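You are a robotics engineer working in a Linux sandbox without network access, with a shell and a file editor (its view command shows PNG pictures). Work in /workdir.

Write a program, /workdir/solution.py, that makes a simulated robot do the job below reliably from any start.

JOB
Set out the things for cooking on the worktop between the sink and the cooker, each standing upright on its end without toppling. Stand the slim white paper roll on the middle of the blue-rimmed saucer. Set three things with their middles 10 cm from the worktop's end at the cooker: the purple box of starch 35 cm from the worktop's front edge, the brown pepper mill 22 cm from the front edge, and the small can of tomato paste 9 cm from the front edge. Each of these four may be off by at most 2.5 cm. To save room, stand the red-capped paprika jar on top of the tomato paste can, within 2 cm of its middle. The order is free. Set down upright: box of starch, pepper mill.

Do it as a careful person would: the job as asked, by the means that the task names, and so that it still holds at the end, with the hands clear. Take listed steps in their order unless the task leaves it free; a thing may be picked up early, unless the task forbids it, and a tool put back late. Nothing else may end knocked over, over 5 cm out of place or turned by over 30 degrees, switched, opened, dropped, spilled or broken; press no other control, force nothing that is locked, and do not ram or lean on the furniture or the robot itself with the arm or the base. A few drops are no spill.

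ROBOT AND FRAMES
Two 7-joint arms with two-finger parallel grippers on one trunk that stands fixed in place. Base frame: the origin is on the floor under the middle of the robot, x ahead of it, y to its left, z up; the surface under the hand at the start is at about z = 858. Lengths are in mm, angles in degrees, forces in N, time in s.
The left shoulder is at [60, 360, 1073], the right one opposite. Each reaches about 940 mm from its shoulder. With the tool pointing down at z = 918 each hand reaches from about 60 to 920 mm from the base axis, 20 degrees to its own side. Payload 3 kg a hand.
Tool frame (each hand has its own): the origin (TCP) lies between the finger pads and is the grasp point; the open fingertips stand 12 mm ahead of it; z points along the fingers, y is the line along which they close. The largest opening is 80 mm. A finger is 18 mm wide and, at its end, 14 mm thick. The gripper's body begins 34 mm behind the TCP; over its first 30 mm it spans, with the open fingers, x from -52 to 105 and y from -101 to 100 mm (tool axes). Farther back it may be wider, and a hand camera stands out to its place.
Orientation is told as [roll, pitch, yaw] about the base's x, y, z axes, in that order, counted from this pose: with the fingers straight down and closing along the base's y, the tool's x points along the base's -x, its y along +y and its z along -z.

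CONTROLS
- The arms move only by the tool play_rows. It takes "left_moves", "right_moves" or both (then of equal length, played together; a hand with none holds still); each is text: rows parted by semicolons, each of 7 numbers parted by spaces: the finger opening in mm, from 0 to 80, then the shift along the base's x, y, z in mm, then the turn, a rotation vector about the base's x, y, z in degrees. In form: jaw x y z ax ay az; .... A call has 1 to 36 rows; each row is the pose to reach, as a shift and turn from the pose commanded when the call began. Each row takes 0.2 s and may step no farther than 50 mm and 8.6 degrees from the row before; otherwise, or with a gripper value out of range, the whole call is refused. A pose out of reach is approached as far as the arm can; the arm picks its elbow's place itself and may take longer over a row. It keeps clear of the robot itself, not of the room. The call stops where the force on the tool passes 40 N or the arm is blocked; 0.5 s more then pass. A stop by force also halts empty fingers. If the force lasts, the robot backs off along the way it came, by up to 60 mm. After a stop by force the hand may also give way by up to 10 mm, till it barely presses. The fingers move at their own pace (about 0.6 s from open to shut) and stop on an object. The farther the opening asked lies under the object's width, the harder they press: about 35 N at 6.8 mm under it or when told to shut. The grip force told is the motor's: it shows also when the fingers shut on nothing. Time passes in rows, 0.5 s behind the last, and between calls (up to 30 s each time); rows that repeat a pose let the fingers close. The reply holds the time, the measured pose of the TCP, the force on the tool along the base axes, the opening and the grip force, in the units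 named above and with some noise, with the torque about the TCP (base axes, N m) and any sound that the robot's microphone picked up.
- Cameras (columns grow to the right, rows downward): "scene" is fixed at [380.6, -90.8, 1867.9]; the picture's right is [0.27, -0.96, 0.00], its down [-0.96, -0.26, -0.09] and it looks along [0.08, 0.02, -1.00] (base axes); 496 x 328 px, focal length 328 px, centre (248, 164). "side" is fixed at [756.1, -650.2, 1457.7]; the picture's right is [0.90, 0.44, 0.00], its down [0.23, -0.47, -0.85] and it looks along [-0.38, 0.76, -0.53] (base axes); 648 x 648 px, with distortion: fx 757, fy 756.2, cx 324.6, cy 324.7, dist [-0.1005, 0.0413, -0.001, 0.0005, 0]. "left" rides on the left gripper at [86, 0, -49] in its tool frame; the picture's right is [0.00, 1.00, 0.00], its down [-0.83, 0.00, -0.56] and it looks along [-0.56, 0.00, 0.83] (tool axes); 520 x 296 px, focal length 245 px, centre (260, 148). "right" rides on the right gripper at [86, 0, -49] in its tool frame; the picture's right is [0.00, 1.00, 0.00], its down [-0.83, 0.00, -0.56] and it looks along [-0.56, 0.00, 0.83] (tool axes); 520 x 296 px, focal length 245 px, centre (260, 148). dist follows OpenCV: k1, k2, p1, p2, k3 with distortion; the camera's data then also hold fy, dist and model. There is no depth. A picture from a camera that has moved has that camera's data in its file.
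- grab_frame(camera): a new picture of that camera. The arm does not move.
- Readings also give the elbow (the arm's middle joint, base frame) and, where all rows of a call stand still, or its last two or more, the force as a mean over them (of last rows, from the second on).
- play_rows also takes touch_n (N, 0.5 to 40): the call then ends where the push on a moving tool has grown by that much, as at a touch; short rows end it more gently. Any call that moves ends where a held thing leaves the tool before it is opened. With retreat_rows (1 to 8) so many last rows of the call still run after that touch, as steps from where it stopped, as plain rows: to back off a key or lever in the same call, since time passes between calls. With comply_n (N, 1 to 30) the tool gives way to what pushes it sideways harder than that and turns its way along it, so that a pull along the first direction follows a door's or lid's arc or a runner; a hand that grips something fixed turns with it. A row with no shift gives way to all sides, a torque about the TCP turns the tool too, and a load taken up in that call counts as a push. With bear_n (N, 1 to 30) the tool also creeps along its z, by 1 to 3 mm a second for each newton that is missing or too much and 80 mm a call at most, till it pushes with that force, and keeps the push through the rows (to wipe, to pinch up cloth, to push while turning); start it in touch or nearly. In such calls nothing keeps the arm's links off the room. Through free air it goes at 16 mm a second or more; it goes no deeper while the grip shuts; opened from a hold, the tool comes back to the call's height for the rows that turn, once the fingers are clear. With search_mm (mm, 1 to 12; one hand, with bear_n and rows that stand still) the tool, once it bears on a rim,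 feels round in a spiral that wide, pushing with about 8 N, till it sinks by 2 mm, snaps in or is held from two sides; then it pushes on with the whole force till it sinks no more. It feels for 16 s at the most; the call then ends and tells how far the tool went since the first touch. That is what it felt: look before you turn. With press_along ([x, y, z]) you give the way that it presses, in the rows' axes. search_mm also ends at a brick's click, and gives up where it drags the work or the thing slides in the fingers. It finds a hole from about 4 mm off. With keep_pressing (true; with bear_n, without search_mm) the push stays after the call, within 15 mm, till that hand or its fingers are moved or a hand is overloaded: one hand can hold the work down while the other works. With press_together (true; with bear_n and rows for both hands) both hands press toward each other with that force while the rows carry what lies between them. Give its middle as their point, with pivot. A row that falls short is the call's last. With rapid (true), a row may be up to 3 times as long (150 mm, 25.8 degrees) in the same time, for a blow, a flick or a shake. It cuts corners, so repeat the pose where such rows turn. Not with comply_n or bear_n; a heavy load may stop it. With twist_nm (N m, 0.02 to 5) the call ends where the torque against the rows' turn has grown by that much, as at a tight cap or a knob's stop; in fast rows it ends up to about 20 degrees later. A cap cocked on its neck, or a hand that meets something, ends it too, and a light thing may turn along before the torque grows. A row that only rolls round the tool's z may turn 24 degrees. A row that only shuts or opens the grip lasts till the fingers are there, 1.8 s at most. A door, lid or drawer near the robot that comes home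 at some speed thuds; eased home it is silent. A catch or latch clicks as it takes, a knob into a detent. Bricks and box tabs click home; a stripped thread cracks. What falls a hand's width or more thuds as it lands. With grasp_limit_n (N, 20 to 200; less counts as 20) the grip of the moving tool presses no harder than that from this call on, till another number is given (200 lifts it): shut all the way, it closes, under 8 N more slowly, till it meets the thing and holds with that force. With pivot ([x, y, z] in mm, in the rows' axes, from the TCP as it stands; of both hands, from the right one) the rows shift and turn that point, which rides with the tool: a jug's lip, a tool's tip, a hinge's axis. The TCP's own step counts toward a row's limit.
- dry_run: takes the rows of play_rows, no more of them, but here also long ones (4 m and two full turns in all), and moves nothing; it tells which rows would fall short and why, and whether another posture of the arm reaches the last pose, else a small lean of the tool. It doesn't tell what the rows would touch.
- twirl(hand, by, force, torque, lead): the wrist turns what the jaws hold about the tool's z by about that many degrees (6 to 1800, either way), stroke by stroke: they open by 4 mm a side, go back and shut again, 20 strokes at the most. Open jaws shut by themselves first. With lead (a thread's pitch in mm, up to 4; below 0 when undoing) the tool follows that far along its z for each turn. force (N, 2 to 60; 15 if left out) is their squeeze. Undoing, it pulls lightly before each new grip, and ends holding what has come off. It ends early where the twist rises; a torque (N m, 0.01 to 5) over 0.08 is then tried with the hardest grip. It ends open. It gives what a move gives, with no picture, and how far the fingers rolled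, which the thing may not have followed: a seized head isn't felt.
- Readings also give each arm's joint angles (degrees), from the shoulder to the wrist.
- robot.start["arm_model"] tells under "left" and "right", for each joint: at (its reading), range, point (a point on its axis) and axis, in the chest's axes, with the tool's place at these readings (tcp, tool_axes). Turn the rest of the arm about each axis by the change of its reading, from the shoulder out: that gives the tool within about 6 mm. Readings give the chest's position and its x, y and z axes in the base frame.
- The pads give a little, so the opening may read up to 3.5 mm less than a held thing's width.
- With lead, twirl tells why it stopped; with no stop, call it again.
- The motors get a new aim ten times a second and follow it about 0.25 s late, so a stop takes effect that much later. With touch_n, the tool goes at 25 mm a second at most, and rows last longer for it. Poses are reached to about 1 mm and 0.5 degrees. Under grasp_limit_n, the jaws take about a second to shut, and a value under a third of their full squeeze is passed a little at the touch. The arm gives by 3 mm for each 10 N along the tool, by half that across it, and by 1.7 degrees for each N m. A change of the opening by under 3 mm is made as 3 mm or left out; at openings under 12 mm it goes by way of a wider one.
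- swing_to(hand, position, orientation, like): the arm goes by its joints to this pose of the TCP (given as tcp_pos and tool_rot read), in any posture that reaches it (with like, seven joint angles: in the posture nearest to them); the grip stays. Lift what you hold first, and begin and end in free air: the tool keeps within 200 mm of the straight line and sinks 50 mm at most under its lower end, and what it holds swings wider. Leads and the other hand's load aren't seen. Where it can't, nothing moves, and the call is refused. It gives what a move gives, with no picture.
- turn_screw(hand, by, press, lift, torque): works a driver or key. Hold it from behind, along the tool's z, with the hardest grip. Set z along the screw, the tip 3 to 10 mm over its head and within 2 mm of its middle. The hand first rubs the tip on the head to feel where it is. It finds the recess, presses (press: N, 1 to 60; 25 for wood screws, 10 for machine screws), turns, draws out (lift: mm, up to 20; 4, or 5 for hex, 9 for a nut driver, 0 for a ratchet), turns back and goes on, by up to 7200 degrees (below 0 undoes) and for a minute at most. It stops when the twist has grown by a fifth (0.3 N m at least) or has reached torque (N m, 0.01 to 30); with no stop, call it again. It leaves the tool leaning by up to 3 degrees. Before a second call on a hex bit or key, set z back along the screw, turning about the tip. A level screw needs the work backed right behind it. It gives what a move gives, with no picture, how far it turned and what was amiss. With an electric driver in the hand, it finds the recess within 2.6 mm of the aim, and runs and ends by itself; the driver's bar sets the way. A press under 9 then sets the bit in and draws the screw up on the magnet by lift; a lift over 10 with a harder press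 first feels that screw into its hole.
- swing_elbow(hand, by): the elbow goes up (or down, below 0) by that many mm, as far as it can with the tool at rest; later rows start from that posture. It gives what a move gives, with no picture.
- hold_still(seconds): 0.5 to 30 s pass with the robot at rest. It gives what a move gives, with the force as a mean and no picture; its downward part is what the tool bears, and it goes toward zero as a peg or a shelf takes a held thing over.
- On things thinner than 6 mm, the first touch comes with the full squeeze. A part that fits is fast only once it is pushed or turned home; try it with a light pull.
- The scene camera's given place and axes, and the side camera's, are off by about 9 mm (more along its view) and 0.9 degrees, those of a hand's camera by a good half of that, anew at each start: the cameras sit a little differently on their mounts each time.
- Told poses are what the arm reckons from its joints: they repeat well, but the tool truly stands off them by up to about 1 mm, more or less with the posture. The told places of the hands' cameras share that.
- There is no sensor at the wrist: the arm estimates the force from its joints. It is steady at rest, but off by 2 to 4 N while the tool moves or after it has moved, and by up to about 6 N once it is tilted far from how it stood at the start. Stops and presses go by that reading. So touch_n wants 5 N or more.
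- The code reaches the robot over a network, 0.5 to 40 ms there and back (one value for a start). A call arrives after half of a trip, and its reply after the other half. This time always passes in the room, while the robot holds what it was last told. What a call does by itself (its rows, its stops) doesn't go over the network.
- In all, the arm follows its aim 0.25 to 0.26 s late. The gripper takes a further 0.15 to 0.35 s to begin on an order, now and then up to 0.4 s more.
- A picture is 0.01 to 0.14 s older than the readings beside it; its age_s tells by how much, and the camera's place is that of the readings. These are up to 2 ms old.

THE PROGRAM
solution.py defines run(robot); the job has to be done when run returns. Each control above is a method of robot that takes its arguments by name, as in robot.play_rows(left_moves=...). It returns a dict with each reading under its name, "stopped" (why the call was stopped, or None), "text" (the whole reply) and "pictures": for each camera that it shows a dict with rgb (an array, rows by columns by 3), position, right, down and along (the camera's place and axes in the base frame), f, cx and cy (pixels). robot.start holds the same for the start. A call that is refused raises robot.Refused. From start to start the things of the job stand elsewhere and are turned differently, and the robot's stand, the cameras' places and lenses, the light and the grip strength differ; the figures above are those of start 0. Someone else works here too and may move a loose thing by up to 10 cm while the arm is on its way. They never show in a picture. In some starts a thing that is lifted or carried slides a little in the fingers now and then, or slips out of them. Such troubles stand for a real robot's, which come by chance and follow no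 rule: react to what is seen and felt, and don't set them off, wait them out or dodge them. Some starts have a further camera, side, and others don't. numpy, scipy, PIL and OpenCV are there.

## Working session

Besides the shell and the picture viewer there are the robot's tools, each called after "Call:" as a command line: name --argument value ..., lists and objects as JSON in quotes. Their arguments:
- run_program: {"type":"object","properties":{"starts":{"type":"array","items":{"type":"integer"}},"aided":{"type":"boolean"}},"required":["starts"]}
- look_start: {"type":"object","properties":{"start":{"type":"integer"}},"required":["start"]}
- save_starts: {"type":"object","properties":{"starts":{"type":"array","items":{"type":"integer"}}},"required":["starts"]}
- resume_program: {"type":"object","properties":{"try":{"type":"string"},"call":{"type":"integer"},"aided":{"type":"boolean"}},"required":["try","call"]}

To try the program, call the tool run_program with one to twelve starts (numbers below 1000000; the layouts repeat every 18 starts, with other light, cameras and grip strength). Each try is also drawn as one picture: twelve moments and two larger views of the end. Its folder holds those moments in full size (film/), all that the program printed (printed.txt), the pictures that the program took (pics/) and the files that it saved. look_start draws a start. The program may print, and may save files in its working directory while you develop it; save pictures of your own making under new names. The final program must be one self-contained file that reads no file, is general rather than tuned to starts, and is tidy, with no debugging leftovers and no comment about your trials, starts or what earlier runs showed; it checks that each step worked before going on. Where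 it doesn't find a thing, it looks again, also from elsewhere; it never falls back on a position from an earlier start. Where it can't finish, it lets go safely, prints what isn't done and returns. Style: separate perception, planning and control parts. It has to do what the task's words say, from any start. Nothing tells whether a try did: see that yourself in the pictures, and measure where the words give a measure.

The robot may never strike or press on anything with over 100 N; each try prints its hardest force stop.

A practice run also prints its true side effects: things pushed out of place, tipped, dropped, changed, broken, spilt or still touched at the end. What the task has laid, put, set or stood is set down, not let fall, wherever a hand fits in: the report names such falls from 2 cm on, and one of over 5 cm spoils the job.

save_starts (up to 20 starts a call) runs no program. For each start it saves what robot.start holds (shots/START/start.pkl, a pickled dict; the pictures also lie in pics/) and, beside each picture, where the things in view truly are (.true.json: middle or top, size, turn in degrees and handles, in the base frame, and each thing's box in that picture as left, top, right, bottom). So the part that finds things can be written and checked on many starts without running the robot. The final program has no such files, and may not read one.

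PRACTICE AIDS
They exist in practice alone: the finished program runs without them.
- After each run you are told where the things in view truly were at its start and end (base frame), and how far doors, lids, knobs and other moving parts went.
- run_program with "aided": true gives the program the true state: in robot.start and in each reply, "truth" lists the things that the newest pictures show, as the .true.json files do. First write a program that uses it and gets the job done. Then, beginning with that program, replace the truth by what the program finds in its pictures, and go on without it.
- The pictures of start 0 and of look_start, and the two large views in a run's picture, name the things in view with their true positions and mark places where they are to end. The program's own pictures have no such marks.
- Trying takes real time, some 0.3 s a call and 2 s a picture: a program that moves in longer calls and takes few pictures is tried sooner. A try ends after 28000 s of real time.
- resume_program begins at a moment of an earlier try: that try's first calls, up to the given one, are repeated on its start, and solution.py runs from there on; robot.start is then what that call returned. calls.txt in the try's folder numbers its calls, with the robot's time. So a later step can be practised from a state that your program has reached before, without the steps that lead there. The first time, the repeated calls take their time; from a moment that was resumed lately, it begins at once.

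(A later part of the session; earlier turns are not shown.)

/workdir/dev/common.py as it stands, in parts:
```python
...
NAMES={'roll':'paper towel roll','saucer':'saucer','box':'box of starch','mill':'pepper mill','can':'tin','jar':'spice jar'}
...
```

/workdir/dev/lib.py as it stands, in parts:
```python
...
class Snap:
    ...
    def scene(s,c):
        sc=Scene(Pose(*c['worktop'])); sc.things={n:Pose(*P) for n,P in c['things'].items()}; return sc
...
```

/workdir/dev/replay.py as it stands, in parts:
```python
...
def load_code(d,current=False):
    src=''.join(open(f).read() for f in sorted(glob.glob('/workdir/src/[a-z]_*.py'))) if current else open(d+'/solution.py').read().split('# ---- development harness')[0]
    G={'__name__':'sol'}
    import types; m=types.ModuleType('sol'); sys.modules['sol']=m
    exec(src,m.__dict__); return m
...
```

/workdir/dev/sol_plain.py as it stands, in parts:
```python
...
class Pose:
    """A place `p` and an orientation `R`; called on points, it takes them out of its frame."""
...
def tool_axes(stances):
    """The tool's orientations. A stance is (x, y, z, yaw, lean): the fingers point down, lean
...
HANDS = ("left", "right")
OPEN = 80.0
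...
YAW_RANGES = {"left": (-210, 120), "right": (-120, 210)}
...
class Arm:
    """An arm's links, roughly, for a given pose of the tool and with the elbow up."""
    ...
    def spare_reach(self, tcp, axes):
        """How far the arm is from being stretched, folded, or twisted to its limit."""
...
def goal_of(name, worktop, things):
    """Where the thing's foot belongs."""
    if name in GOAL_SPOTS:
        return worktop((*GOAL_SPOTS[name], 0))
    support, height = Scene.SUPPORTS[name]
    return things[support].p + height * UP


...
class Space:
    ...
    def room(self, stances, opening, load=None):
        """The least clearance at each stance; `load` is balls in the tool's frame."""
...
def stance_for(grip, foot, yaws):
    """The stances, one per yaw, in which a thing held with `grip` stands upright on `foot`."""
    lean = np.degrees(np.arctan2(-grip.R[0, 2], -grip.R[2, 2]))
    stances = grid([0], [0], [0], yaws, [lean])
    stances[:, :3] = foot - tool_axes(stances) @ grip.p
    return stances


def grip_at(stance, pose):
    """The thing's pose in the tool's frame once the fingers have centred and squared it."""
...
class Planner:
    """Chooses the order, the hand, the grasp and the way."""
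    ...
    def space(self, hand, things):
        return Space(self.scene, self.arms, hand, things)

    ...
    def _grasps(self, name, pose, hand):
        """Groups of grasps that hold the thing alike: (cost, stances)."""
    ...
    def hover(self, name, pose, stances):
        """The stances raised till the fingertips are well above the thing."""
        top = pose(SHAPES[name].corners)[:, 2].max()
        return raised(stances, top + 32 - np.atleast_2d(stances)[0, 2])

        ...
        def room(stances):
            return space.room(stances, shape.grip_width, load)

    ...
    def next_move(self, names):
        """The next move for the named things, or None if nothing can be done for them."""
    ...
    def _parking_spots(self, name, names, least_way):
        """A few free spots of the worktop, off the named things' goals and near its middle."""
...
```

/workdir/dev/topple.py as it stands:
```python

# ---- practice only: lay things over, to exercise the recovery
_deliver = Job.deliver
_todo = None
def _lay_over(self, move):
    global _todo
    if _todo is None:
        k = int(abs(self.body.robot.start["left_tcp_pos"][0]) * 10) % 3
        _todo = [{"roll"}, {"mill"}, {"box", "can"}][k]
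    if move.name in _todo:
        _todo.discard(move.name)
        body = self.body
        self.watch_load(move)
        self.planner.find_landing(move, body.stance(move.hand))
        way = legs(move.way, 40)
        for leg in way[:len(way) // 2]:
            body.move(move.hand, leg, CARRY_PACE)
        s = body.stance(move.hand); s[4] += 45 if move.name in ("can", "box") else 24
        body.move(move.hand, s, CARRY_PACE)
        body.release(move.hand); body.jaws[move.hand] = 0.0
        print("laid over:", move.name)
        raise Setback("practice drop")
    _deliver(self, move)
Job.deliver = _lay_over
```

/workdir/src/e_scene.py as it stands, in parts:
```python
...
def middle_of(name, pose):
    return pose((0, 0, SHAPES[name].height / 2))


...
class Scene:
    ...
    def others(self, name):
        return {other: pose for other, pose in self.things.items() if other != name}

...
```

Call:
run_program --starts '[112,113,114,115,116,117,118,119]' --aided true

```text
start 112: the program ran to its end; ended at 445 s after 361 calls; force stops 0; side effects: none; picture: runs/008_start112/film.png
truly, at the start (base frame, mm): paper towel roll middle [756.0, 65.0, 975.0], turned 134.0 degrees; saucer middle [498.0, 240.0, 879.0], turned -137.0 degrees; box of starch middle [680.0, 140.0, 933.0], turned 180.0 degrees; sink worktop top [600.0, 30.0, 868.0], turned 180.0 degrees; pepper mill middle [665.0, 349.0, 958.0], turned 117.0 degrees; tin middle [436.0, 32.0, 903.0], turned -59.0 degrees; spice jar middle [642.0, 20.0, 915.0], turned -34.0 degrees; pan grate middle [633.0, -363.0, 874.0], turned -90.0 degrees; burner cap middle [513.0, -363.0, 876.0], turned -90.0 degrees; burner cap middle [753.0, -363.0, 876.0], turned -90.0 degrees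; colander middle [924.0, 411.0, 1177.0], turned 176.0 degrees; gas cooker hob cover middle [923.0, -483.0, 1168.0], turned to 91.0 degrees (shut 0.0, open 92.0); dish rag middle [822.0, 246.0, 880.0], its own corners [[839.0, 248.0, 870.0], [913.0, 151.0, 869.0], [717.0, 160.0, 901.0], [753.0, 338.0, 870.0]], 51% lying open; mixer tap spout middle [857.0, 560.0, 1052.0], turned to 0.0 degrees (shut -60.0, open 60.0); oven mitt middle [947.0, 234.0, 1237.0], turned 34.0 degrees; kettle lid middle [753.0, -603.0, 1037.0], turned 80.0 degrees
truly, at the end (base frame, mm): paper towel roll middle [501.0, 237.0, 983.0], turned 135.0 degrees; saucer middle [500.0, 239.0, 879.0], turned -142.0 degrees; box of starch middle [739.0, -120.0, 933.0], turned -180.0 degrees; sink worktop top [600.0, 30.0, 868.0], turned 180.0 degrees; pepper mill middle [610.0, -119.0, 958.0], turned 44.0 degrees; tin middle [480.0, -120.0, 903.0], turned -58.0 degrees; spice jar middle [481.0, -120.0, 985.0], turned -36.0 degrees; burner cap middle [513.0, -363.0, 876.0], turned -90.0 degrees
truly, parts that move: gas cooker hob cover turns from 0 (shut) to 92 (open) degrees: 91 at the start, 91 to 91 on the way, 91 at the end; mixer tap spout turns from -60 (shut) to 60 (open) degrees: 0 at the start, 0 to 0 on the way, 0 at the end; gas cooker timer turns from 0 (shut) to 240 (open) degrees: 0 at the start, 0 to 0 on the way, 0 at the end; gas cooker oven knob turns from 0 (shut) to 270 (open) degrees: 0 at the start, 0 to 0 on the way, 0 at the end; cutlery chest top drawer slides from 0 (shut) to 366 (open) mm: 0 at the start, 0 to 0 on the way, 0 at the end; gas cooker front left knob turns from 0 (shut) to 160 (open) degrees: 0 at the start, 0 to 0 on the way, 0 at the end; gas cooker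 back left knob turns from 0 (shut) to 160 (open) degrees: 0 at the start, 0 to 0 on the way, 0 at the end; cold tap turns from 0 (shut) to 120 (open) degrees: 0 at the start, 0 to 0 on the way, 0 at the end
Setback with the tomato paste can: something is not where it was.
laid over: mill
Setback with the pepper mill: practice drop.
All five things stand at their places.
calls 362 cpu 79

start 113: the program ran to its end; ended at 512 s after 454 calls; force stops 0; side effects: none; picture: runs/008_start113/film.png
truly, at the start (base frame, mm): paper towel roll middle [723.0, -215.0, 975.0], turned 20.0 degrees; saucer middle [518.0, 197.0, 879.0], turned -21.0 degrees; box of starch middle [680.0, 90.0, 933.0], turned 180.0 degrees; sink worktop top [600.0, -20.0, 868.0], turned 180.0 degrees; pepper mill middle [673.0, 281.0, 958.0], turned -173.0 degrees; tin middle [448.0, 12.0, 903.0], turned -119.0 degrees; spice jar middle [597.0, 11.0, 915.0], turned 122.0 degrees; colander middle [924.0, 361.0, 1177.0], turned 176.0 degrees; turner middle [949.0, 100.0, 1204.0], turned 0.0 degrees; burner cap middle [513.0, -413.0, 876.0], turned -90.0 degrees; pan grate middle [633.0, -413.0, 874.0], turned -90.0 degrees; dish rag middle [822.0, 196.0, 880.0], its own corners [[839.0, 198.0, 870.0], [913.0, 101.0, 869.0], [717.0, 110.0, 901.0], [753.0, 288.0, 870.0]], 51% lying open; ladle middle [954.0, -5.0, 1210.0], turned 180.0 degrees; masher middle [949.0, -195.0, 1216.0], turned 0.0 degrees
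truly, at the end (base frame, mm): paper towel roll middle [516.0, 195.0, 983.0], turned 39.0 degrees; saucer middle [518.0, 197.0, 879.0], turned -21.0 degrees; box of starch middle [741.0, -170.0, 933.0], turned -135.0 degrees; sink worktop top [600.0, -20.0, 868.0], turned 180.0 degrees; pepper mill middle [610.0, -170.0, 958.0], turned -172.0 degrees; tin middle [480.0, -171.0, 903.0], turned -16.0 degrees; spice jar middle [480.0, -171.0, 985.0], turned 122.0 degrees; burner cap middle [513.0, -413.0, 876.0], turned -90.0 degrees; pan grate middle [633.0, -413.0, 874.0], turned -90.0 degrees
truly, parts that move: gas cooker ignition button slides from 0 (shut) to 3 (open) mm: -0 at the start, -0 to -0 on the way, -0 at the end; gas cooker oven light button slides from 0 (shut) to 3 (open) mm: -0 at the start, -0 to -0 on the way, -0 at the end; cutlery chest top drawer slides from 0 (shut) to 366 (open) mm: 0 at the start, 0 to 0 on the way, 0 at the end; gas cooker timer turns from 0 (shut) to 240 (open) degrees: 0 at the start, 0 to 0 on the way, 0 at the end; gas cooker oven knob turns from 0 (shut) to 270 (open) degrees: 0 at the start, 0 to 0 on the way, 0 at the end; gas cooker front left knob turns from 0 (shut) to 160 (open) degrees: 0 at the start, 0 to 0 on the way, 0 at the end; mixer tap spout turns from -60 (shut) to 60 (open) degrees: 0 at the start, 0 to 0 on the way, 0 at the end; cold tap turns from 0 (shut) to 120 (open) degrees: 0 at the start, 0 to 0 on the way, 0 at the end
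laid over: roll
Setback with the paper roll: practice drop.
All five things stand at their places.
calls 455 cpu 71

start 114: the program ran to its end; ended at 561 s after 502 calls; force stops 0; side effects: none; picture: runs/008_start114/film.png
truly, at the start (base frame, mm): paper towel roll middle [553.0, -140.0, 975.0], turned 48.0 degrees; saucer middle [449.0, 187.0, 879.0], turned 172.0 degrees; box of starch middle [630.0, 90.0, 933.0], turned 180.0 degrees; sink worktop top [550.0, -20.0, 868.0], turned 180.0 degrees; pepper mill middle [600.0, 161.0, 958.0], turned 31.0 degrees; tin middle [590.0, -28.0, 903.0], turned 120.0 degrees; spice jar middle [390.0, 49.0, 915.0], turned 17.0 degrees; pan grate middle [583.0, -413.0, 874.0], turned -90.0 degrees; burner cap middle [463.0, -413.0, 876.0], turned -90.0 degrees; burner cap middle [703.0, -413.0, 876.0], turned -90.0 degrees; masher middle [899.0, -195.0, 1216.0], turned 0.0 degrees; skimmer middle [899.0, -100.0, 1206.0], turned 180.0 degrees; gas cooker hob cover middle [873.0, -533.0, 1168.0], turned to 91.0 degrees (shut 0.0, open 92.0); ladle middle [904.0, -5.0, 1210.0], turned 180.0 degrees; oven mitt middle [897.0, 184.0, 1237.0], turned 34.0 degrees
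truly, at the end (base frame, mm): paper towel roll middle [449.0, 184.0, 982.0], turned 43.0 degrees; saucer middle [449.0, 187.0, 879.0], turned 172.0 degrees; box of starch middle [687.0, -171.0, 933.0], turned -135.0 degrees; sink worktop top [550.0, -20.0, 868.0], turned 180.0 degrees; pepper mill middle [558.0, -172.0, 958.0], turned 75.0 degrees; tin middle [429.0, -171.0, 903.0], turned 105.0 degrees; spice jar middle [428.0, -169.0, 985.0], turned 60.0 degrees; burner cap middle [463.0, -413.0, 876.0], turned -90.0 degrees; pan grate middle [583.0, -413.0, 874.0], turned -90.0 degrees
truly, parts that move: gas cooker hob cover turns from 0 (shut) to 92 (open) degrees: 91 at the start, 91 to 91 on the way, 91 at the end; gas cooker ignition button slides from 0 (shut) to 3 (open) mm: -0 at the start, -0 to -0 on the way, -0 at the end; cutlery chest top drawer slides from 0 (shut) to 366 (open) mm: 0 at the start, 0 to 0 on the way, 0 at the end; gas cooker timer turns from 0 (shut) to 240 (open) degrees: 0 at the start, 0 to 0 on the way, 0 at the end; gas cooker oven knob turns from 0 (shut) to 270 (open) degrees: 0 at the start, 0 to 0 on the way, 0 at the end; gas cooker front left knob turns from 0 (shut) to 160 (open) degrees: 0 at the start, 0 to 0 on the way, 0 at the end; gas cooker back left knob turns from 0 (shut) to 160 (open) degrees: 0 at the start, 0 to 0 on the way, 0 at the end; mixer tap spout turns from -60 (shut) to 60 (open) degrees: 0 at the start, 0 to 0 on the way, 0 at the end
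laid over: mill
Setback with the pepper mill: practice drop.
All five things stand at their places.
calls 503 cpu 83

start 115: the program ran to its end; ended at 318 s after 257 calls; force stops 0; side effects: pepper mill tipped; pepper mill was dropped, not set down; pepper mill was let fall 9 cm into its place; picture: runs/008_start115/film.png
truly, at the start (base frame, mm): paper towel roll middle [677.0, -106.0, 975.0], turned 53.0 degrees; saucer middle [535.0, 177.0, 879.0], turned -1.0 degrees; box of starch middle [680.0, 90.0, 933.0], turned 180.0 degrees; sink worktop top [600.0, -20.0, 868.0], turned 180.0 degrees; pepper mill middle [659.0, 206.0, 958.0], turned -59.0 degrees; tin middle [447.0, -20.0, 903.0], turned -136.0 degrees; spice jar middle [630.0, -3.0, 915.0], turned -143.0 degrees; pan grate middle [633.0, -413.0, 874.0], turned -90.0 degrees; masher middle [949.0, -195.0, 1216.0], turned 0.0 degrees; burner cap middle [513.0, -413.0, 876.0], turned -90.0 degrees; burner cap middle [753.0, -413.0, 876.0], turned -90.0 degrees; gas cooker hob cover middle [923.0, -533.0, 1168.0], turned to 91.0 degrees (shut 0.0, open 92.0); kettle lid middle [753.0, -653.0, 1037.0], turned 80.0 degrees; colander middle [924.0, 361.0, 1177.0], turned 176.0 degrees; oven mitt middle [947.0, 184.0, 1237.0], turned 34.0 degrees; kettle middle [756.0, -635.0, 1009.0], turned 80.0 degrees
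truly, at the end (base frame, mm): paper towel roll middle [534.0, 179.0, 983.0], turned 53.0 degrees; saucer middle [535.0, 177.0, 879.0], turned -1.0 degrees; box of starch middle [736.0, -174.0, 933.0], turned -180.0 degrees; sink worktop top [600.0, -20.0, 868.0], turned 180.0 degrees; pepper mill middle [481.0, 74.0, 893.0], turned 106.0 degrees; tin middle [476.0, -171.0, 903.0], turned -119.0 degrees; spice jar middle [477.0, -170.0, 985.0], turned -143.0 degrees; burner cap middle [513.0, -413.0, 876.0], turned -90.0 degrees
truly, parts that move: gas cooker hob cover turns from 0 (shut) to 92 (open) degrees: 91 at the start, 91 to 91 on the way, 91 at the end; gas cooker ignition button slides from 0 (shut) to 3 (open) mm: -0 at the start, -0 to -0 on the way, -0 at the end; mixer tap spout turns from -60 (shut) to 60 (open) degrees: 0 at the start, 0 to 0 on the way, 0 at the end; cold tap turns from 0 (shut) to 120 (open) degrees: 0 at the start, 0 to 0 on the way, 0 at the end; cutlery chest top drawer slides from 0 (shut) to 366 (open) mm: 0 at the start, 0 to 0 on the way, 0 at the end; gas cooker timer turns from 0 (shut) to 240 (open) degrees: 0 at the start, 0 to 0 on the way, 0 at the end; gas cooker oven light button slides from 0 (shut) to 3 (open) mm: -0 at the start, -0 to -0 on the way, -0 at the end; gas cooker oven knob turns from 0 (shut) to 270 (open) degrees: 0 at the start, 0 to 0 on the way, 0 at the end
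laid over: mill
Setback with the pepper mill: practice drop.
Not done: the pepper mill.
calls 258 cpu 54

start 116: the program ran to its end; ended at 373 s after 317 calls; force stops 0; side effects: none; picture: runs/008_start116/film.png
truly, at the start (base frame, mm): paper towel roll middle [680.0, -41.0, 975.0], turned 147.0 degrees; saucer middle [440.0, 136.0, 879.0], turned -22.0 degrees; box of starch middle [630.0, 90.0, 933.0], turned 180.0 degrees; sink worktop top [550.0, -20.0, 868.0], turned -180.0 degrees; pepper mill middle [607.0, 265.0, 958.0], turned -2.0 degrees; tin middle [432.0, -43.0, 903.0], turned -2.0 degrees; spice jar middle [601.0, -90.0, 915.0], turned -99.0 degrees; dish rag middle [771.0, 196.0, 880.0], its own corners [[789.0, 199.0, 870.0], [863.0, 102.0, 869.0], [667.0, 111.0, 901.0], [703.0, 288.0, 870.0]], 51% lying open; turner middle [899.0, 100.0, 1204.0], turned 0.0 degrees; pan grate middle [583.0, -413.0, 874.0], turned -90.0 degrees; burner cap middle [463.0, -413.0, 876.0], turned -90.0 degrees; ladle middle [904.0, -5.0, 1210.0], turned 180.0 degrees; burner cap middle [703.0, -413.0, 876.0], turned -90.0 degrees; skimmer middle [899.0, -100.0, 1206.0], turned -180.0 degrees; gas cooker hob cover middle [873.0, -533.0, 1168.0], turned to 91.0 degrees (shut 0.0, open 92.0)
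truly, at the end (base frame, mm): paper towel roll middle [437.0, 137.0, 983.0], turned 124.0 degrees; saucer middle [440.0, 136.0, 879.0], turned -22.0 degrees; box of starch middle [691.0, -168.0, 933.0], turned 180.0 degrees; sink worktop top [550.0, -20.0, 868.0], turned -180.0 degrees; pepper mill middle [561.0, -170.0, 958.0], turned -17.0 degrees; tin middle [431.0, -171.0, 903.0], turned -32.0 degrees; spice jar middle [431.0, -170.0, 985.0], turned -84.0 degrees; burner cap middle [463.0, -413.0, 876.0], turned -90.0 degrees; pan grate middle [583.0, -413.0, 874.0], turned -90.0 degrees
truly, parts that move: gas cooker hob cover turns from 0 (shut) to 92 (open) degrees: 91 at the start, 91 to 91 on the way, 91 at the end; gas cooker ignition button slides from 0 (shut) to 3 (open) mm: -0 at the start, -0 to -0 on the way, -0 at the end; mixer tap spout turns from -60 (shut) to 60 (open) degrees: 0 at the start, 0 to 0 on the way, 0 at the end; cutlery chest top drawer slides from 0 (shut) to 366 (open) mm: 0 at the start, 0 to 0 on the way, 0 at the end; cold tap turns from 0 (shut) to 120 (open) degrees: 0 at the start, 0 to 0 on the way, 0 at the end; gas cooker timer turns from 0 (shut) to 240 (open) degrees: 0 at the start, 0 to 0 on the way, 0 at the end; gas cooker oven knob turns from 0 (shut) to 270 (open) degrees: 0 at the start, 0 to 0 on the way, 0 at the end; gas cooker front left knob turns from 0 (shut) to 160 (open) degrees: 0 at the start, 0 to 0 on the way, 0 at the end
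laid over: roll
Setback with the paper roll: practice drop.
All five things stand at their places.
calls 318 cpu 63

start 117: the program ran to its end; ended at 378 s after 315 calls; force stops 0; side effects: none; picture: runs/008_start117/film.png
truly, at the start (base frame, mm): paper towel roll middle [652.0, -39.0, 975.0], turned 126.0 degrees; saucer middle [495.0, 237.0, 879.0], turned 14.0 degrees; box of starch middle [680.0, 140.0, 933.0], turned 180.0 degrees; sink worktop top [600.0, 30.0, 868.0], turned -180.0 degrees; pepper mill middle [645.0, 267.0, 958.0], turned 1.0 degrees; tin middle [444.0, -45.0, 903.0], turned -177.0 degrees; spice jar middle [602.0, 40.0, 915.0], turned -95.0 degrees; pan grate middle [633.0, -363.0, 874.0], turned -90.0 degrees; masher middle [949.0, -145.0, 1216.0], turned 0.0 degrees; burner cap middle [513.0, -363.0, 876.0], turned -90.0 degrees; burner cap middle [753.0, -363.0, 876.0], turned -90.0 degrees; skimmer middle [949.0, -50.0, 1206.0], turned -180.0 degrees; gas cooker hob cover middle [923.0, -483.0, 1168.0], turned to 91.0 degrees (shut 0.0, open 92.0); ladle middle [954.0, 45.0, 1210.0], turned 180.0 degrees
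truly, at the end (base frame, mm): paper towel roll middle [494.0, 239.0, 983.0], turned -76.0 degrees; saucer middle [495.0, 237.0, 879.0], turned 14.0 degrees; box of starch middle [737.0, -123.0, 933.0], turned -60.0 degrees; sink worktop top [600.0, 30.0, 868.0], turned -180.0 degrees; pepper mill middle [607.0, -120.0, 958.0], turned -2.0 degrees; tin middle [475.0, -118.0, 903.0], turned -176.0 degrees; spice jar middle [476.0, -118.0, 985.0], turned -89.0 degrees; burner cap middle [513.0, -363.0, 876.0], turned -90.0 degrees
truly, parts that move: gas cooker hob cover turns from 0 (shut) to 92 (open) degrees: 91 at the start, 91 to 91 on the way, 91 at the end; gas cooker ignition button slides from 0 (shut) to 3 (open) mm: -0 at the start, -0 to -0 on the way, -0 at the end; gas cooker timer turns from 0 (shut) to 240 (open) degrees: 0 at the start, 0 to 0 on the way, 0 at the end; gas cooker oven knob turns from 0 (shut) to 270 (open) degrees: 0 at the start, 0 to 0 on the way, 0 at the end; cutlery chest top drawer slides from 0 (shut) to 366 (open) mm: 0 at the start, 0 to 0 on the way, 0 at the end; gas cooker front left knob turns from 0 (shut) to 160 (open) degrees: 0 at the start, 0 to 0 on the way, 0 at the end; gas cooker back left knob turns from 0 (shut) to 160 (open) degrees: 0 at the start, 0 to 0 on the way, 0 at the end; mixer tap spout turns from -60 (shut) to 60 (open) degrees: 0 at the start, 0 to 0 on the way, 0 at the end
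laid over: roll
Setback with the paper roll: practice drop.
All five things stand at their places.
calls 316 cpu 58

start 118: the program ran to its end; ended at 466 s after 375 calls; force stops 0; side effects: starch pack tipped; starch pack was dropped, not set down; box of starch was let fall 6 cm into its place; picture: runs/008_start118/film.png
truly, at the start (base frame, mm): paper towel roll middle [641.0, -100.0, 975.0], turned 71.0 degrees; saucer middle [403.0, 171.0, 879.0], turned 96.0 degrees; box of starch middle [580.0, 90.0, 933.0], turned 180.0 degrees; sink worktop top [500.0, -20.0, 868.0], turned 180.0 degrees; pepper mill middle [553.0, 273.0, 958.0], turned 116.0 degrees; tin middle [324.0, -95.0, 903.0], turned -166.0 degrees; spice jar middle [426.0, 46.0, 915.0], turned -177.0 degrees; colander middle [824.0, 361.0, 1177.0], turned 176.0 degrees; oven mitt middle [847.0, 184.0, 1237.0], turned 34.0 degrees; mixer tap spout middle [757.0, 510.0, 1052.0], turned to 0.0 degrees (shut -60.0, open 60.0); dish rag middle [722.0, 196.0, 880.0], its own corners [[739.0, 198.0, 870.0], [813.0, 102.0, 869.0], [617.0, 110.0, 901.0], [653.0, 288.0, 870.0]], 51% lying open; cold tap middle [799.0, 446.0, 936.0], turned to 0.0 degrees (shut 0.0, open 120.0); ladle middle [854.0, -5.0, 1210.0], turned 180.0 degrees; pan grate middle [533.0, -413.0, 874.0], turned -90.0 degrees; burner cap middle [413.0, -413.0, 876.0], turned -90.0 degrees; chopping board middle [866.0, 525.0, 1040.0], turned 0.0 degrees
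truly, at the end (base frame, mm): paper towel roll middle [402.0, 172.0, 982.0], turned 86.0 degrees; saucer middle [403.0, 171.0, 879.0], turned 96.0 degrees; box of starch middle [577.0, -26.0, 910.0], turned -139.0 degrees; sink worktop top [500.0, -20.0, 868.0], turned 180.0 degrees; pepper mill middle [506.0, -172.0, 958.0], turned 119.0 degrees; tin middle [374.0, -168.0, 903.0], turned -142.0 degrees; spice jar middle [374.0, -169.0, 985.0], turned 180.0 degrees; burner cap middle [413.0, -413.0, 876.0], turned -90.0 degrees
truly, parts that move: mixer tap spout turns from -60 (shut) to 60 (open) degrees: 0 at the start, 0 to 0 on the way, 0 at the end; cold tap turns from 0 (shut) to 120 (open) degrees: 0 at the start, 0 to 0 on the way, 0 at the end; gas cooker ignition button slides from 0 (shut) to 3 (open) mm: -0 at the start, -0 to -0 on the way, -0 at the end; gas cooker hob cover turns from 0 (shut) to 92 (open) degrees: 91 at the start, 91 to 91 on the way, 91 at the end; gas cooker timer turns from 0 (shut) to 240 (open) degrees: 0 at the start, 0 to 0 on the way, 0 at the end; cutlery chest top drawer slides from 0 (shut) to 366 (open) mm: 0 at the start, 0 to 0 on the way, 0 at the end; gas cooker oven light button slides from 0 (shut) to 3 (open) mm: -0 at the start, -0 to -0 on the way, -0 at the end; gas cooker oven knob turns from 0 (shut) to 270 (open) degrees: 0 at the start, 0 to 0 on the way, 0 at the end
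laid over: can
Setback with the tomato paste can: practice drop.
Setback with the tomato paste can: stopped in row 10 (left hand): the arm was blocked.
laid over: box
Setback with the box of starch: practice drop.
Setback with the paprika jar: something is not where it was.
Not done: the box of starch.
calls 376 cpu 72

start 119: the program ran to its end; ended at 398 s after 307 calls; force stops 0; side effects: pepper mill tipped; pepper mill on the floor; pepper mill was dropped, not set down; pepper mill was let fall 90 cm into its place; picture: runs/008_start119/film.png
truly, at the start (base frame, mm): paper towel roll middle [710.0, -168.0, 975.0], turned 72.0 degrees; saucer middle [501.0, 111.0, 879.0], turned 87.0 degrees; box of starch middle [630.0, 90.0, 933.0], turned 180.0 degrees; sink worktop top [550.0, -20.0, 868.0], turned 180.0 degrees; pepper mill middle [623.0, 264.0, 958.0], turned -173.0 degrees; tin middle [374.0, -60.0, 903.0], turned -107.0 degrees; spice jar middle [703.0, 4.0, 915.0], turned -117.0 degrees; turner middle [899.0, 100.0, 1204.0], turned 0.0 degrees; burner cap middle [463.0, -413.0, 876.0], turned -90.0 degrees; pan grate middle [583.0, -413.0, 874.0], turned -90.0 degrees; colander middle [874.0, 361.0, 1177.0], turned 176.0 degrees; ladle middle [904.0, -5.0, 1210.0], turned 180.0 degrees; burner cap middle [703.0, -413.0, 876.0], turned -90.0 degrees; masher middle [899.0, -195.0, 1216.0], turned 0.0 degrees; dish rag middle [772.0, 196.0, 880.0], its own corners [[789.0, 198.0, 870.0], [863.0, 102.0, 869.0], [667.0, 110.0, 901.0], [703.0, 288.0, 870.0]], 51% lying open; skimmer middle [899.0, -100.0, 1206.0], turned 180.0 degrees
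truly, at the end (base frame, mm): paper towel roll middle [500.0, 107.0, 983.0], turned 72.0 degrees; saucer middle [501.0, 111.0, 879.0], turned 87.0 degrees; box of starch middle [689.0, -171.0, 933.0], turned 75.0 degrees; sink worktop top [550.0, -20.0, 868.0], turned 180.0 degrees; pepper mill middle [284.0, -66.0, 26.0], turned 171.0 degrees; tin middle [429.0, -171.0, 903.0], turned -107.0 degrees; spice jar middle [429.0, -172.0, 985.0], turned -117.0 degrees; burner cap middle [463.0, -413.0, 876.0], turned -90.0 degrees
truly, parts that move: gas cooker timer turns from 0 (shut) to 240 (open) degrees: 0 at the start, 0 to 0 on the way, 0 at the end; gas cooker oven knob turns from 0 (shut) to 270 (open) degrees: 0 at the start, 0 to 0 on the way, 0 at the end; gas cooker hob cover turns from 0 (shut) to 92 (open) degrees: 91 at the start, 91 to 91 on the way, 91 at the end; cutlery chest top drawer slides from 0 (shut) to 366 (open) mm: 0 at the start, 0 to 0 on the way, 0 at the end; cold tap turns from 0 (shut) to 120 (open) degrees: 0 at the start, 0 to 0 on the way, 0 at the end; gas cooker ignition button slides from 0 (shut) to 3 (open) mm: -0 at the start, -0 to -0 on the way, -0 at the end; gas cooker oven light button slides from 0 (shut) to 3 (open) mm: -0 at the start, -0 to -0 on the way, -0 at the end; gas cooker front left knob turns from 0 (shut) to 160 (open) degrees: 0 at the start, 0 to 0 on the way, 0 at the end
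laid over: mill
Setback with the pepper mill: practice drop.
Not done: the pepper mill.
calls 308 cpu 68
```

View /workdir/runs/008_start115/film.png

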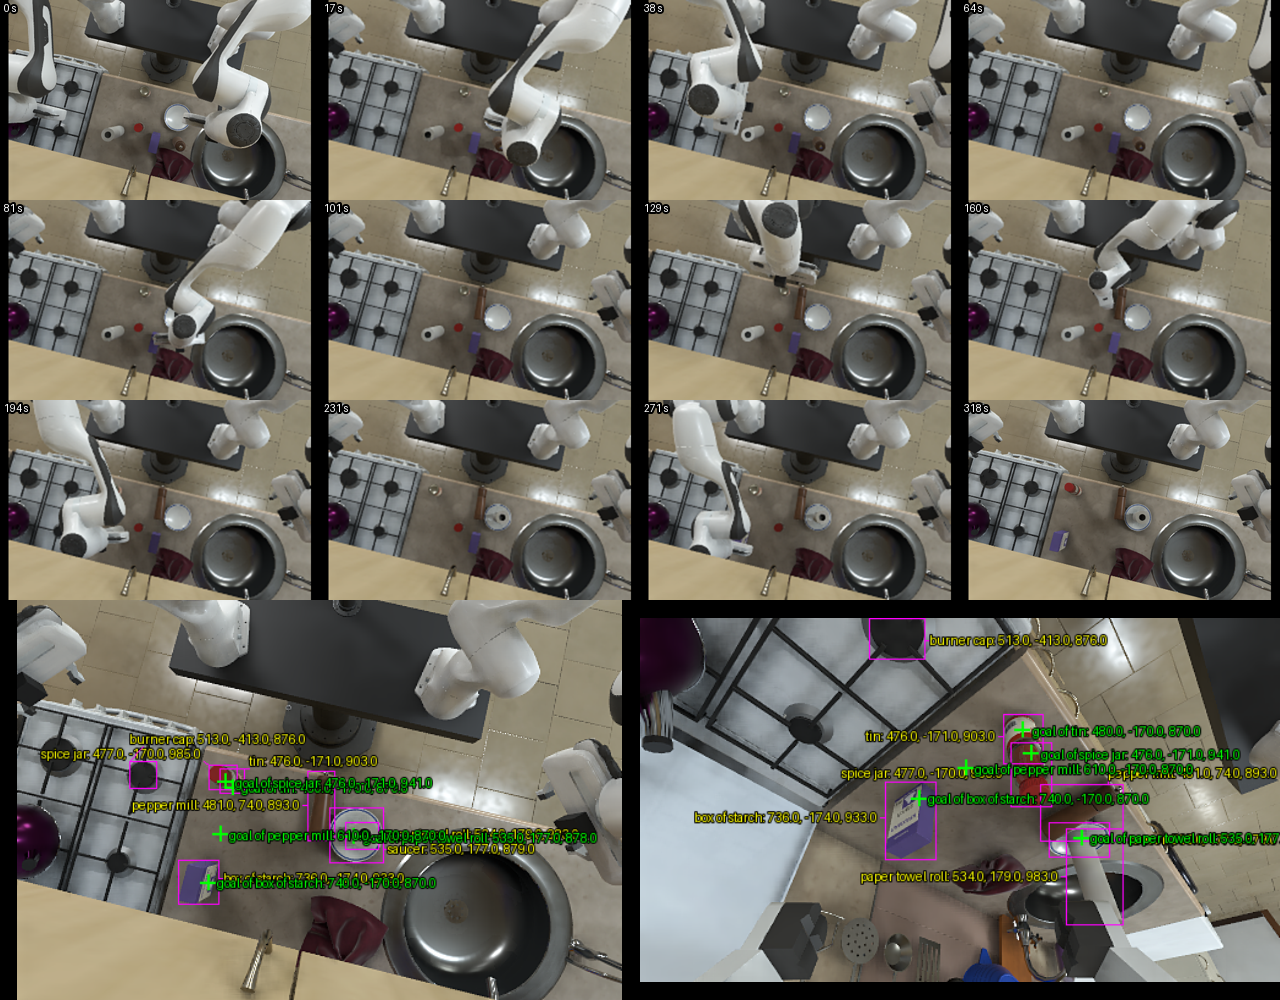

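View /workdir/runs/008_start118/film.png

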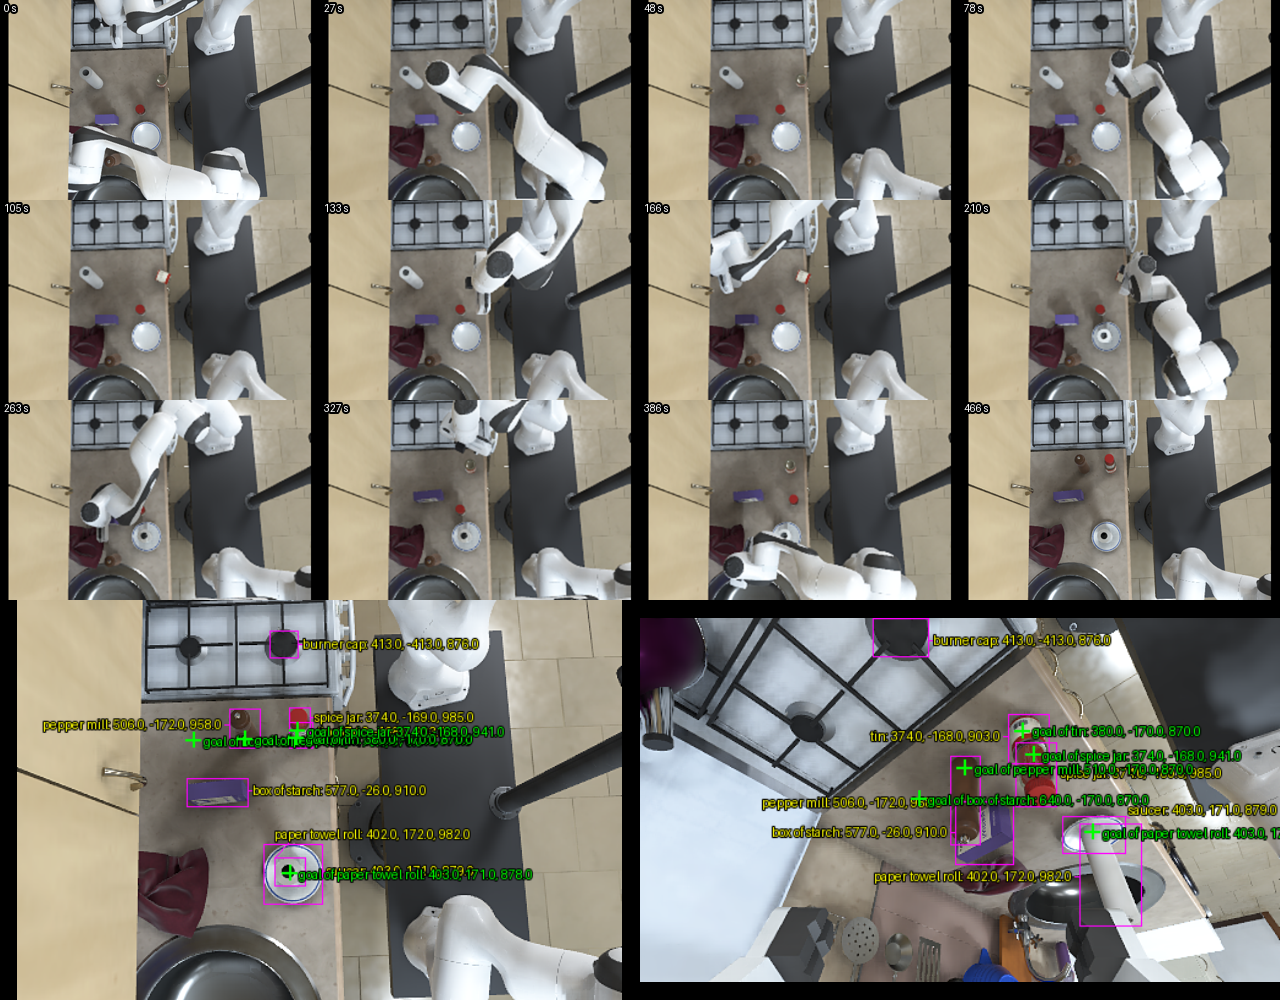

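```bash
cd /workdir/dev; python - <<'E'
s=open('replay.py').read()
s=s.replace('''    import types;''','''    if '_lay_over' in open(d+'/solution.py').read(): src+=open('/workdir/dev/topple.py').read()
    import types;''')
open('replay.py','w').write(s)
E
(OMP_NUM_THREADS=1 timeout 500 python replay.py ../runs/008_start115 > o1.txt 2>&1 & OMP_NUM_THREADS=1 timeout 500 python replay.py ../runs/008_start118 > o2.txt 2>&1; wait); grep -v "held\|grasp_limit" o1.txt | cut -c1-190 | tail -8; echo;  grep -v "held \(jar\|mill\|roll\)\|grasp_limit" o2.txt | cut -c1-190
```

```text
  [159] right ['touch_n'] pos [ 534.5  177.1 1066. ] F [ 0.1 -1.3  1.4] open 47.8 grip 21.9 stopped: stopped in row 7 (right hand): the force on the tool changed by as much as was asked; the
== [168] box right pick [680.9  89.2 974.6  -0.4   0. ] place [ 736.4 -173.4  974.6    0.    -0. ] final True
  [186] right ['touch_n'] pos [679.9  89.4 974.5] F [-0.1 -1.5  1.5] open 80.0 grip 0.1 stopped: None
  [205] right ['touch_n'] pos [ 736.1 -173.5  974.3] F [-0.2 -1.9  0.6] open 38.8 grip 24.1 stopped: stopped in row 17 (right hand): the force on the tool changed by as much as was asked; th
== [215] jar right pick [628.8  -2.7 938.6  15.    0. ] place [ 476.8 -171.5 1008.6   15.    -0. ] final True
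  [230] right ['touch_n'] pos [628.1  -2.5 939.2] F [ 0.  -1.   1.9] open 79.8 grip 0.1 stopped: None
  [248] right ['touch_n'] pos [ 475.1 -170.  1009.1] F [-0.2 -0.3  1.2] open 46.8 grip 23.8 stopped: stopped in row 16 (right hand): the force on the tool changed by as much as was asked; th
Not done: the pepper mill.

== [30] can left pick [322.9 -96.1 912.3 -30.    0. ] place [ 374.9 -169.9  912.3  -30.    -0. ] final True
  [48] left ['touch_n'] pos [323.3 -94.9 912.4] F [ 0.3 -1.2  1.7] open 79.9 grip 0.0 stopped: None
[55] held can q0.85 s1.4 err [ 1.  -0.5  0.4] tilt 0.4; kept err [ 1.  -0.5  0.4] true tilt 0 foot z 893
laid over: can
Setback with the tomato paste can: practice drop.
[62] 2 GONE {'can'}; can:hidden e59 mv0 tilt0
[67] 2 can:e2 mv105 tilt92
== [87] roll right pick [ 639.7 -100.6 1057.3   15.     0. ] place [ 402.2  170.3 1065.3   30.    -0. ] final True
  [102] right ['touch_n'] pos [ 639.8 -101.6 1057.9] F [ 1.9 -0.2  0.5] open 79.9 grip 0.0 stopped: None
  [127] right ['touch_n'] pos [ 402.5  169.6 1069.6] F [ 1.6  0.5 -0.4] open 47.8 grip 24.3 stopped: None
  [128] right ['touch_n'] pos [ 402.1  170.  1065.2] F [ 0.9 -0.5  0.2] open 47.8 grip 23.7 stopped: stopped in row 7 (right hand): the force on the tool changed by as much as was asked; the
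== [137] can left pick [ 293.9 -107.8  894.3  -23.7   15. ] place [ 374.9 -169.9  922.3    0.   -76.8] final True
  [155] left ['touch_n'] pos [ 295.1 -107.   895.2] F [-0.7 -0.5 -0.4] open 79.7 grip 0.1 stopped: None
[162] held can q0.85 s0.5 err [-1.4  1.   0.9] tilt 91.5; kept err [-1.4  1.   0.9] true tilt 90 foot z 921
[165] held can q0.00 s0.0 err [-1.1  0.4  1.2] tilt 58.3; kept err [-1.1  0.4  1.2] true tilt 57 foot z 905
[168] held can q0.46 s0.8 err [-0.4 -0.5  1.6] tilt 24.8; kept err [-0.4 -0.5  1.6] true tilt 23 foot z 898
  [169] left [] pos [ 375.1 -168.8  946.9] F [ 0.3  0.5 -3.7] open 53.7 grip 21.8 stopped: stopped in row 10 (left hand): the arm was blocked; the commanded pose is now the measured one
Setback with the tomato paste can: stopped in row 10 (left hand): the arm was blocked.
  [170] left ['touch_n'] pos [ 375.9 -168.5  922.6] F [-0.8  0.2 -2.2] open 53.7 grip 21.7 stopped: stopped in row 17 (left hand): the force on the tool changed by as much as was asked; the 
== [178] box right pick [579.3  89.  973.3  -0.    0. ] place [ 634.9 -172.3  973.3    0.    -0. ] final True
  [196] right ['touch_n'] pos [579.4  89.4 973. ] F [-0.4 -1.  -0.9] open 79.9 grip 0.1 stopped: None
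[204] held box q0.79 s1.6 err [-0.6  0.6  0.9] tilt 0.1; kept err [-0.6  0.6  0.9] true tilt 0 foot z 894
laid over: box
Setback with the box of starch: practice drop.
[213] 2 GONE {'box'}; box:hidden e102 mv0 tilt0
[217] 2 box:e3 mv189 tilt90
== [237] jar right pick [424.9  45.1 937.3  75.    0. ] place [ 373.4 -169.5 1007.3   45.    -0. ] final True
[253] 2 jar:e1 mv77 tilt0
Setback with the paprika jar: something is not where it was.
== [277] mill left pick [ 552.7  272.5 1020.3  -15.     0. ] place [ 504.9 -171.1 1020.3  -15.    -0. ] final True
  [289] left ['touch_n'] pos [ 552.9  272.4 1020.6] F [-0.2  0.4  1.4] open 79.7 grip 0.0 stopped: None
  [323] left ['touch_n'] pos [ 505.5 -171.3 1018.6] F [-0.7 -0.4  0.3] open 47.0 grip 26.1 stopped: stopped in row 18 (left hand): the force on the tool changed by as much as was asked; the 
== [333] jar right pick [361.3   0.8 937.3  15.    0. ] place [ 373.8 -168.9 1007.3   15.    -0. ] final True
  [348] right ['touch_n'] pos [360.5   1.5 937.3] F [ 1.5  1.2 -0.3] open 79.7 grip 0.0 stopped: None
  [366] right ['touch_n'] pos [ 373.1 -169.4 1007.4] F [ 1.2 -0.8  2.4] open 46.7 grip 21.8 stopped: stopped in row 15 (right hand): the force on the tool changed by as much as was asked; th
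Not done: the box of starch.
```

```bash
cd /workdir/dev; (OMP_NUM_THREADS=1 python snap.py ../runs/008_start115 & OMP_NUM_THREADS=1 python snap.py ../runs/008_start118; wait); cat > t22.py <<'E'
from lib import *
import sys
np.set_printoptions(precision=1,suppress=True,linewidth=200)
for run,n in [a.split(':') for a in sys.argv[1:]]:
    S=Snap('../runs/'+run); c=S.calls[-1]; sc=S.scene(c); st=S.log[0][2]
    arms={h:Arm(st['arm_model'][h],Pose(st['chest position'])) for h in HANDS}; pl=Planner(sc,arms)
    P=sc.things[n]; print(run,n,'foot',P.p,'axis',P.R[:,2],'y',P.R[:,1],'true',c['truth'][NAMES[n]]['centre'],'mid',middle_of(n,P))
    foot=goal_of(n,sc.worktop,sc.things)
    for h in HANDS:
        sp=pl.space(h,sc.others(n)); yaws=np.arange(YAW_RANGES[h][0],YAW_RANGES[h][1]+1,15.)
        for cost,picks in pl._grasps(n,P,h):
            places=stance_for(grip_at(picks[0],P),foot,yaws)
            spot=next(pl._parking_spots(n,[n],0)); p2=stance_for(grip_at(picks[0],P),spot,yaws)
            print(' ',h,picks[0],'room',sp.room(picks,OPEN),sp.room(pl.hover(n,P,picks),OPEN),'reach',sp.arm.spare_reach(picks[:,:3],tool_axes(picks)),'place lean %.0f'%places[0,4],'best room %.0f %.0f'%(sp.room(places,OPEN).max(),sp.room(p2,OPEN).max()))
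    print(' next',pl.next_move([n]))
E
OMP_NUM_THREADS=1 python t22.py 008_start115:mill 008_start118:box
```

```text
008_start115 mill foot [569.5  83.9 897.3] axis [-1.  -0.1 -0. ] y [ 0.1 -1.  -0. ] true [481.0, 74.0, 893.0] mid [480.1  74.1 894.7]
  left [480.1  74.1 894.7   6.3   0. ] room [1.6] [9.4] reach [117.] place lean -92 best room 13 35
  right [480.1  74.1 894.7   6.3   0. ] room [1.6] [9.4] reach [118.7] place lean -92 best room 16 35
 next None
008_start118 box foot [639.6 -22.  910. ] axis [-1.  -0.1  0. ] y [ 0.1 -1.  -0. ] true [577.0, -26.0, 910.0] mid [574.7 -26.3 910.1]
 next None
```

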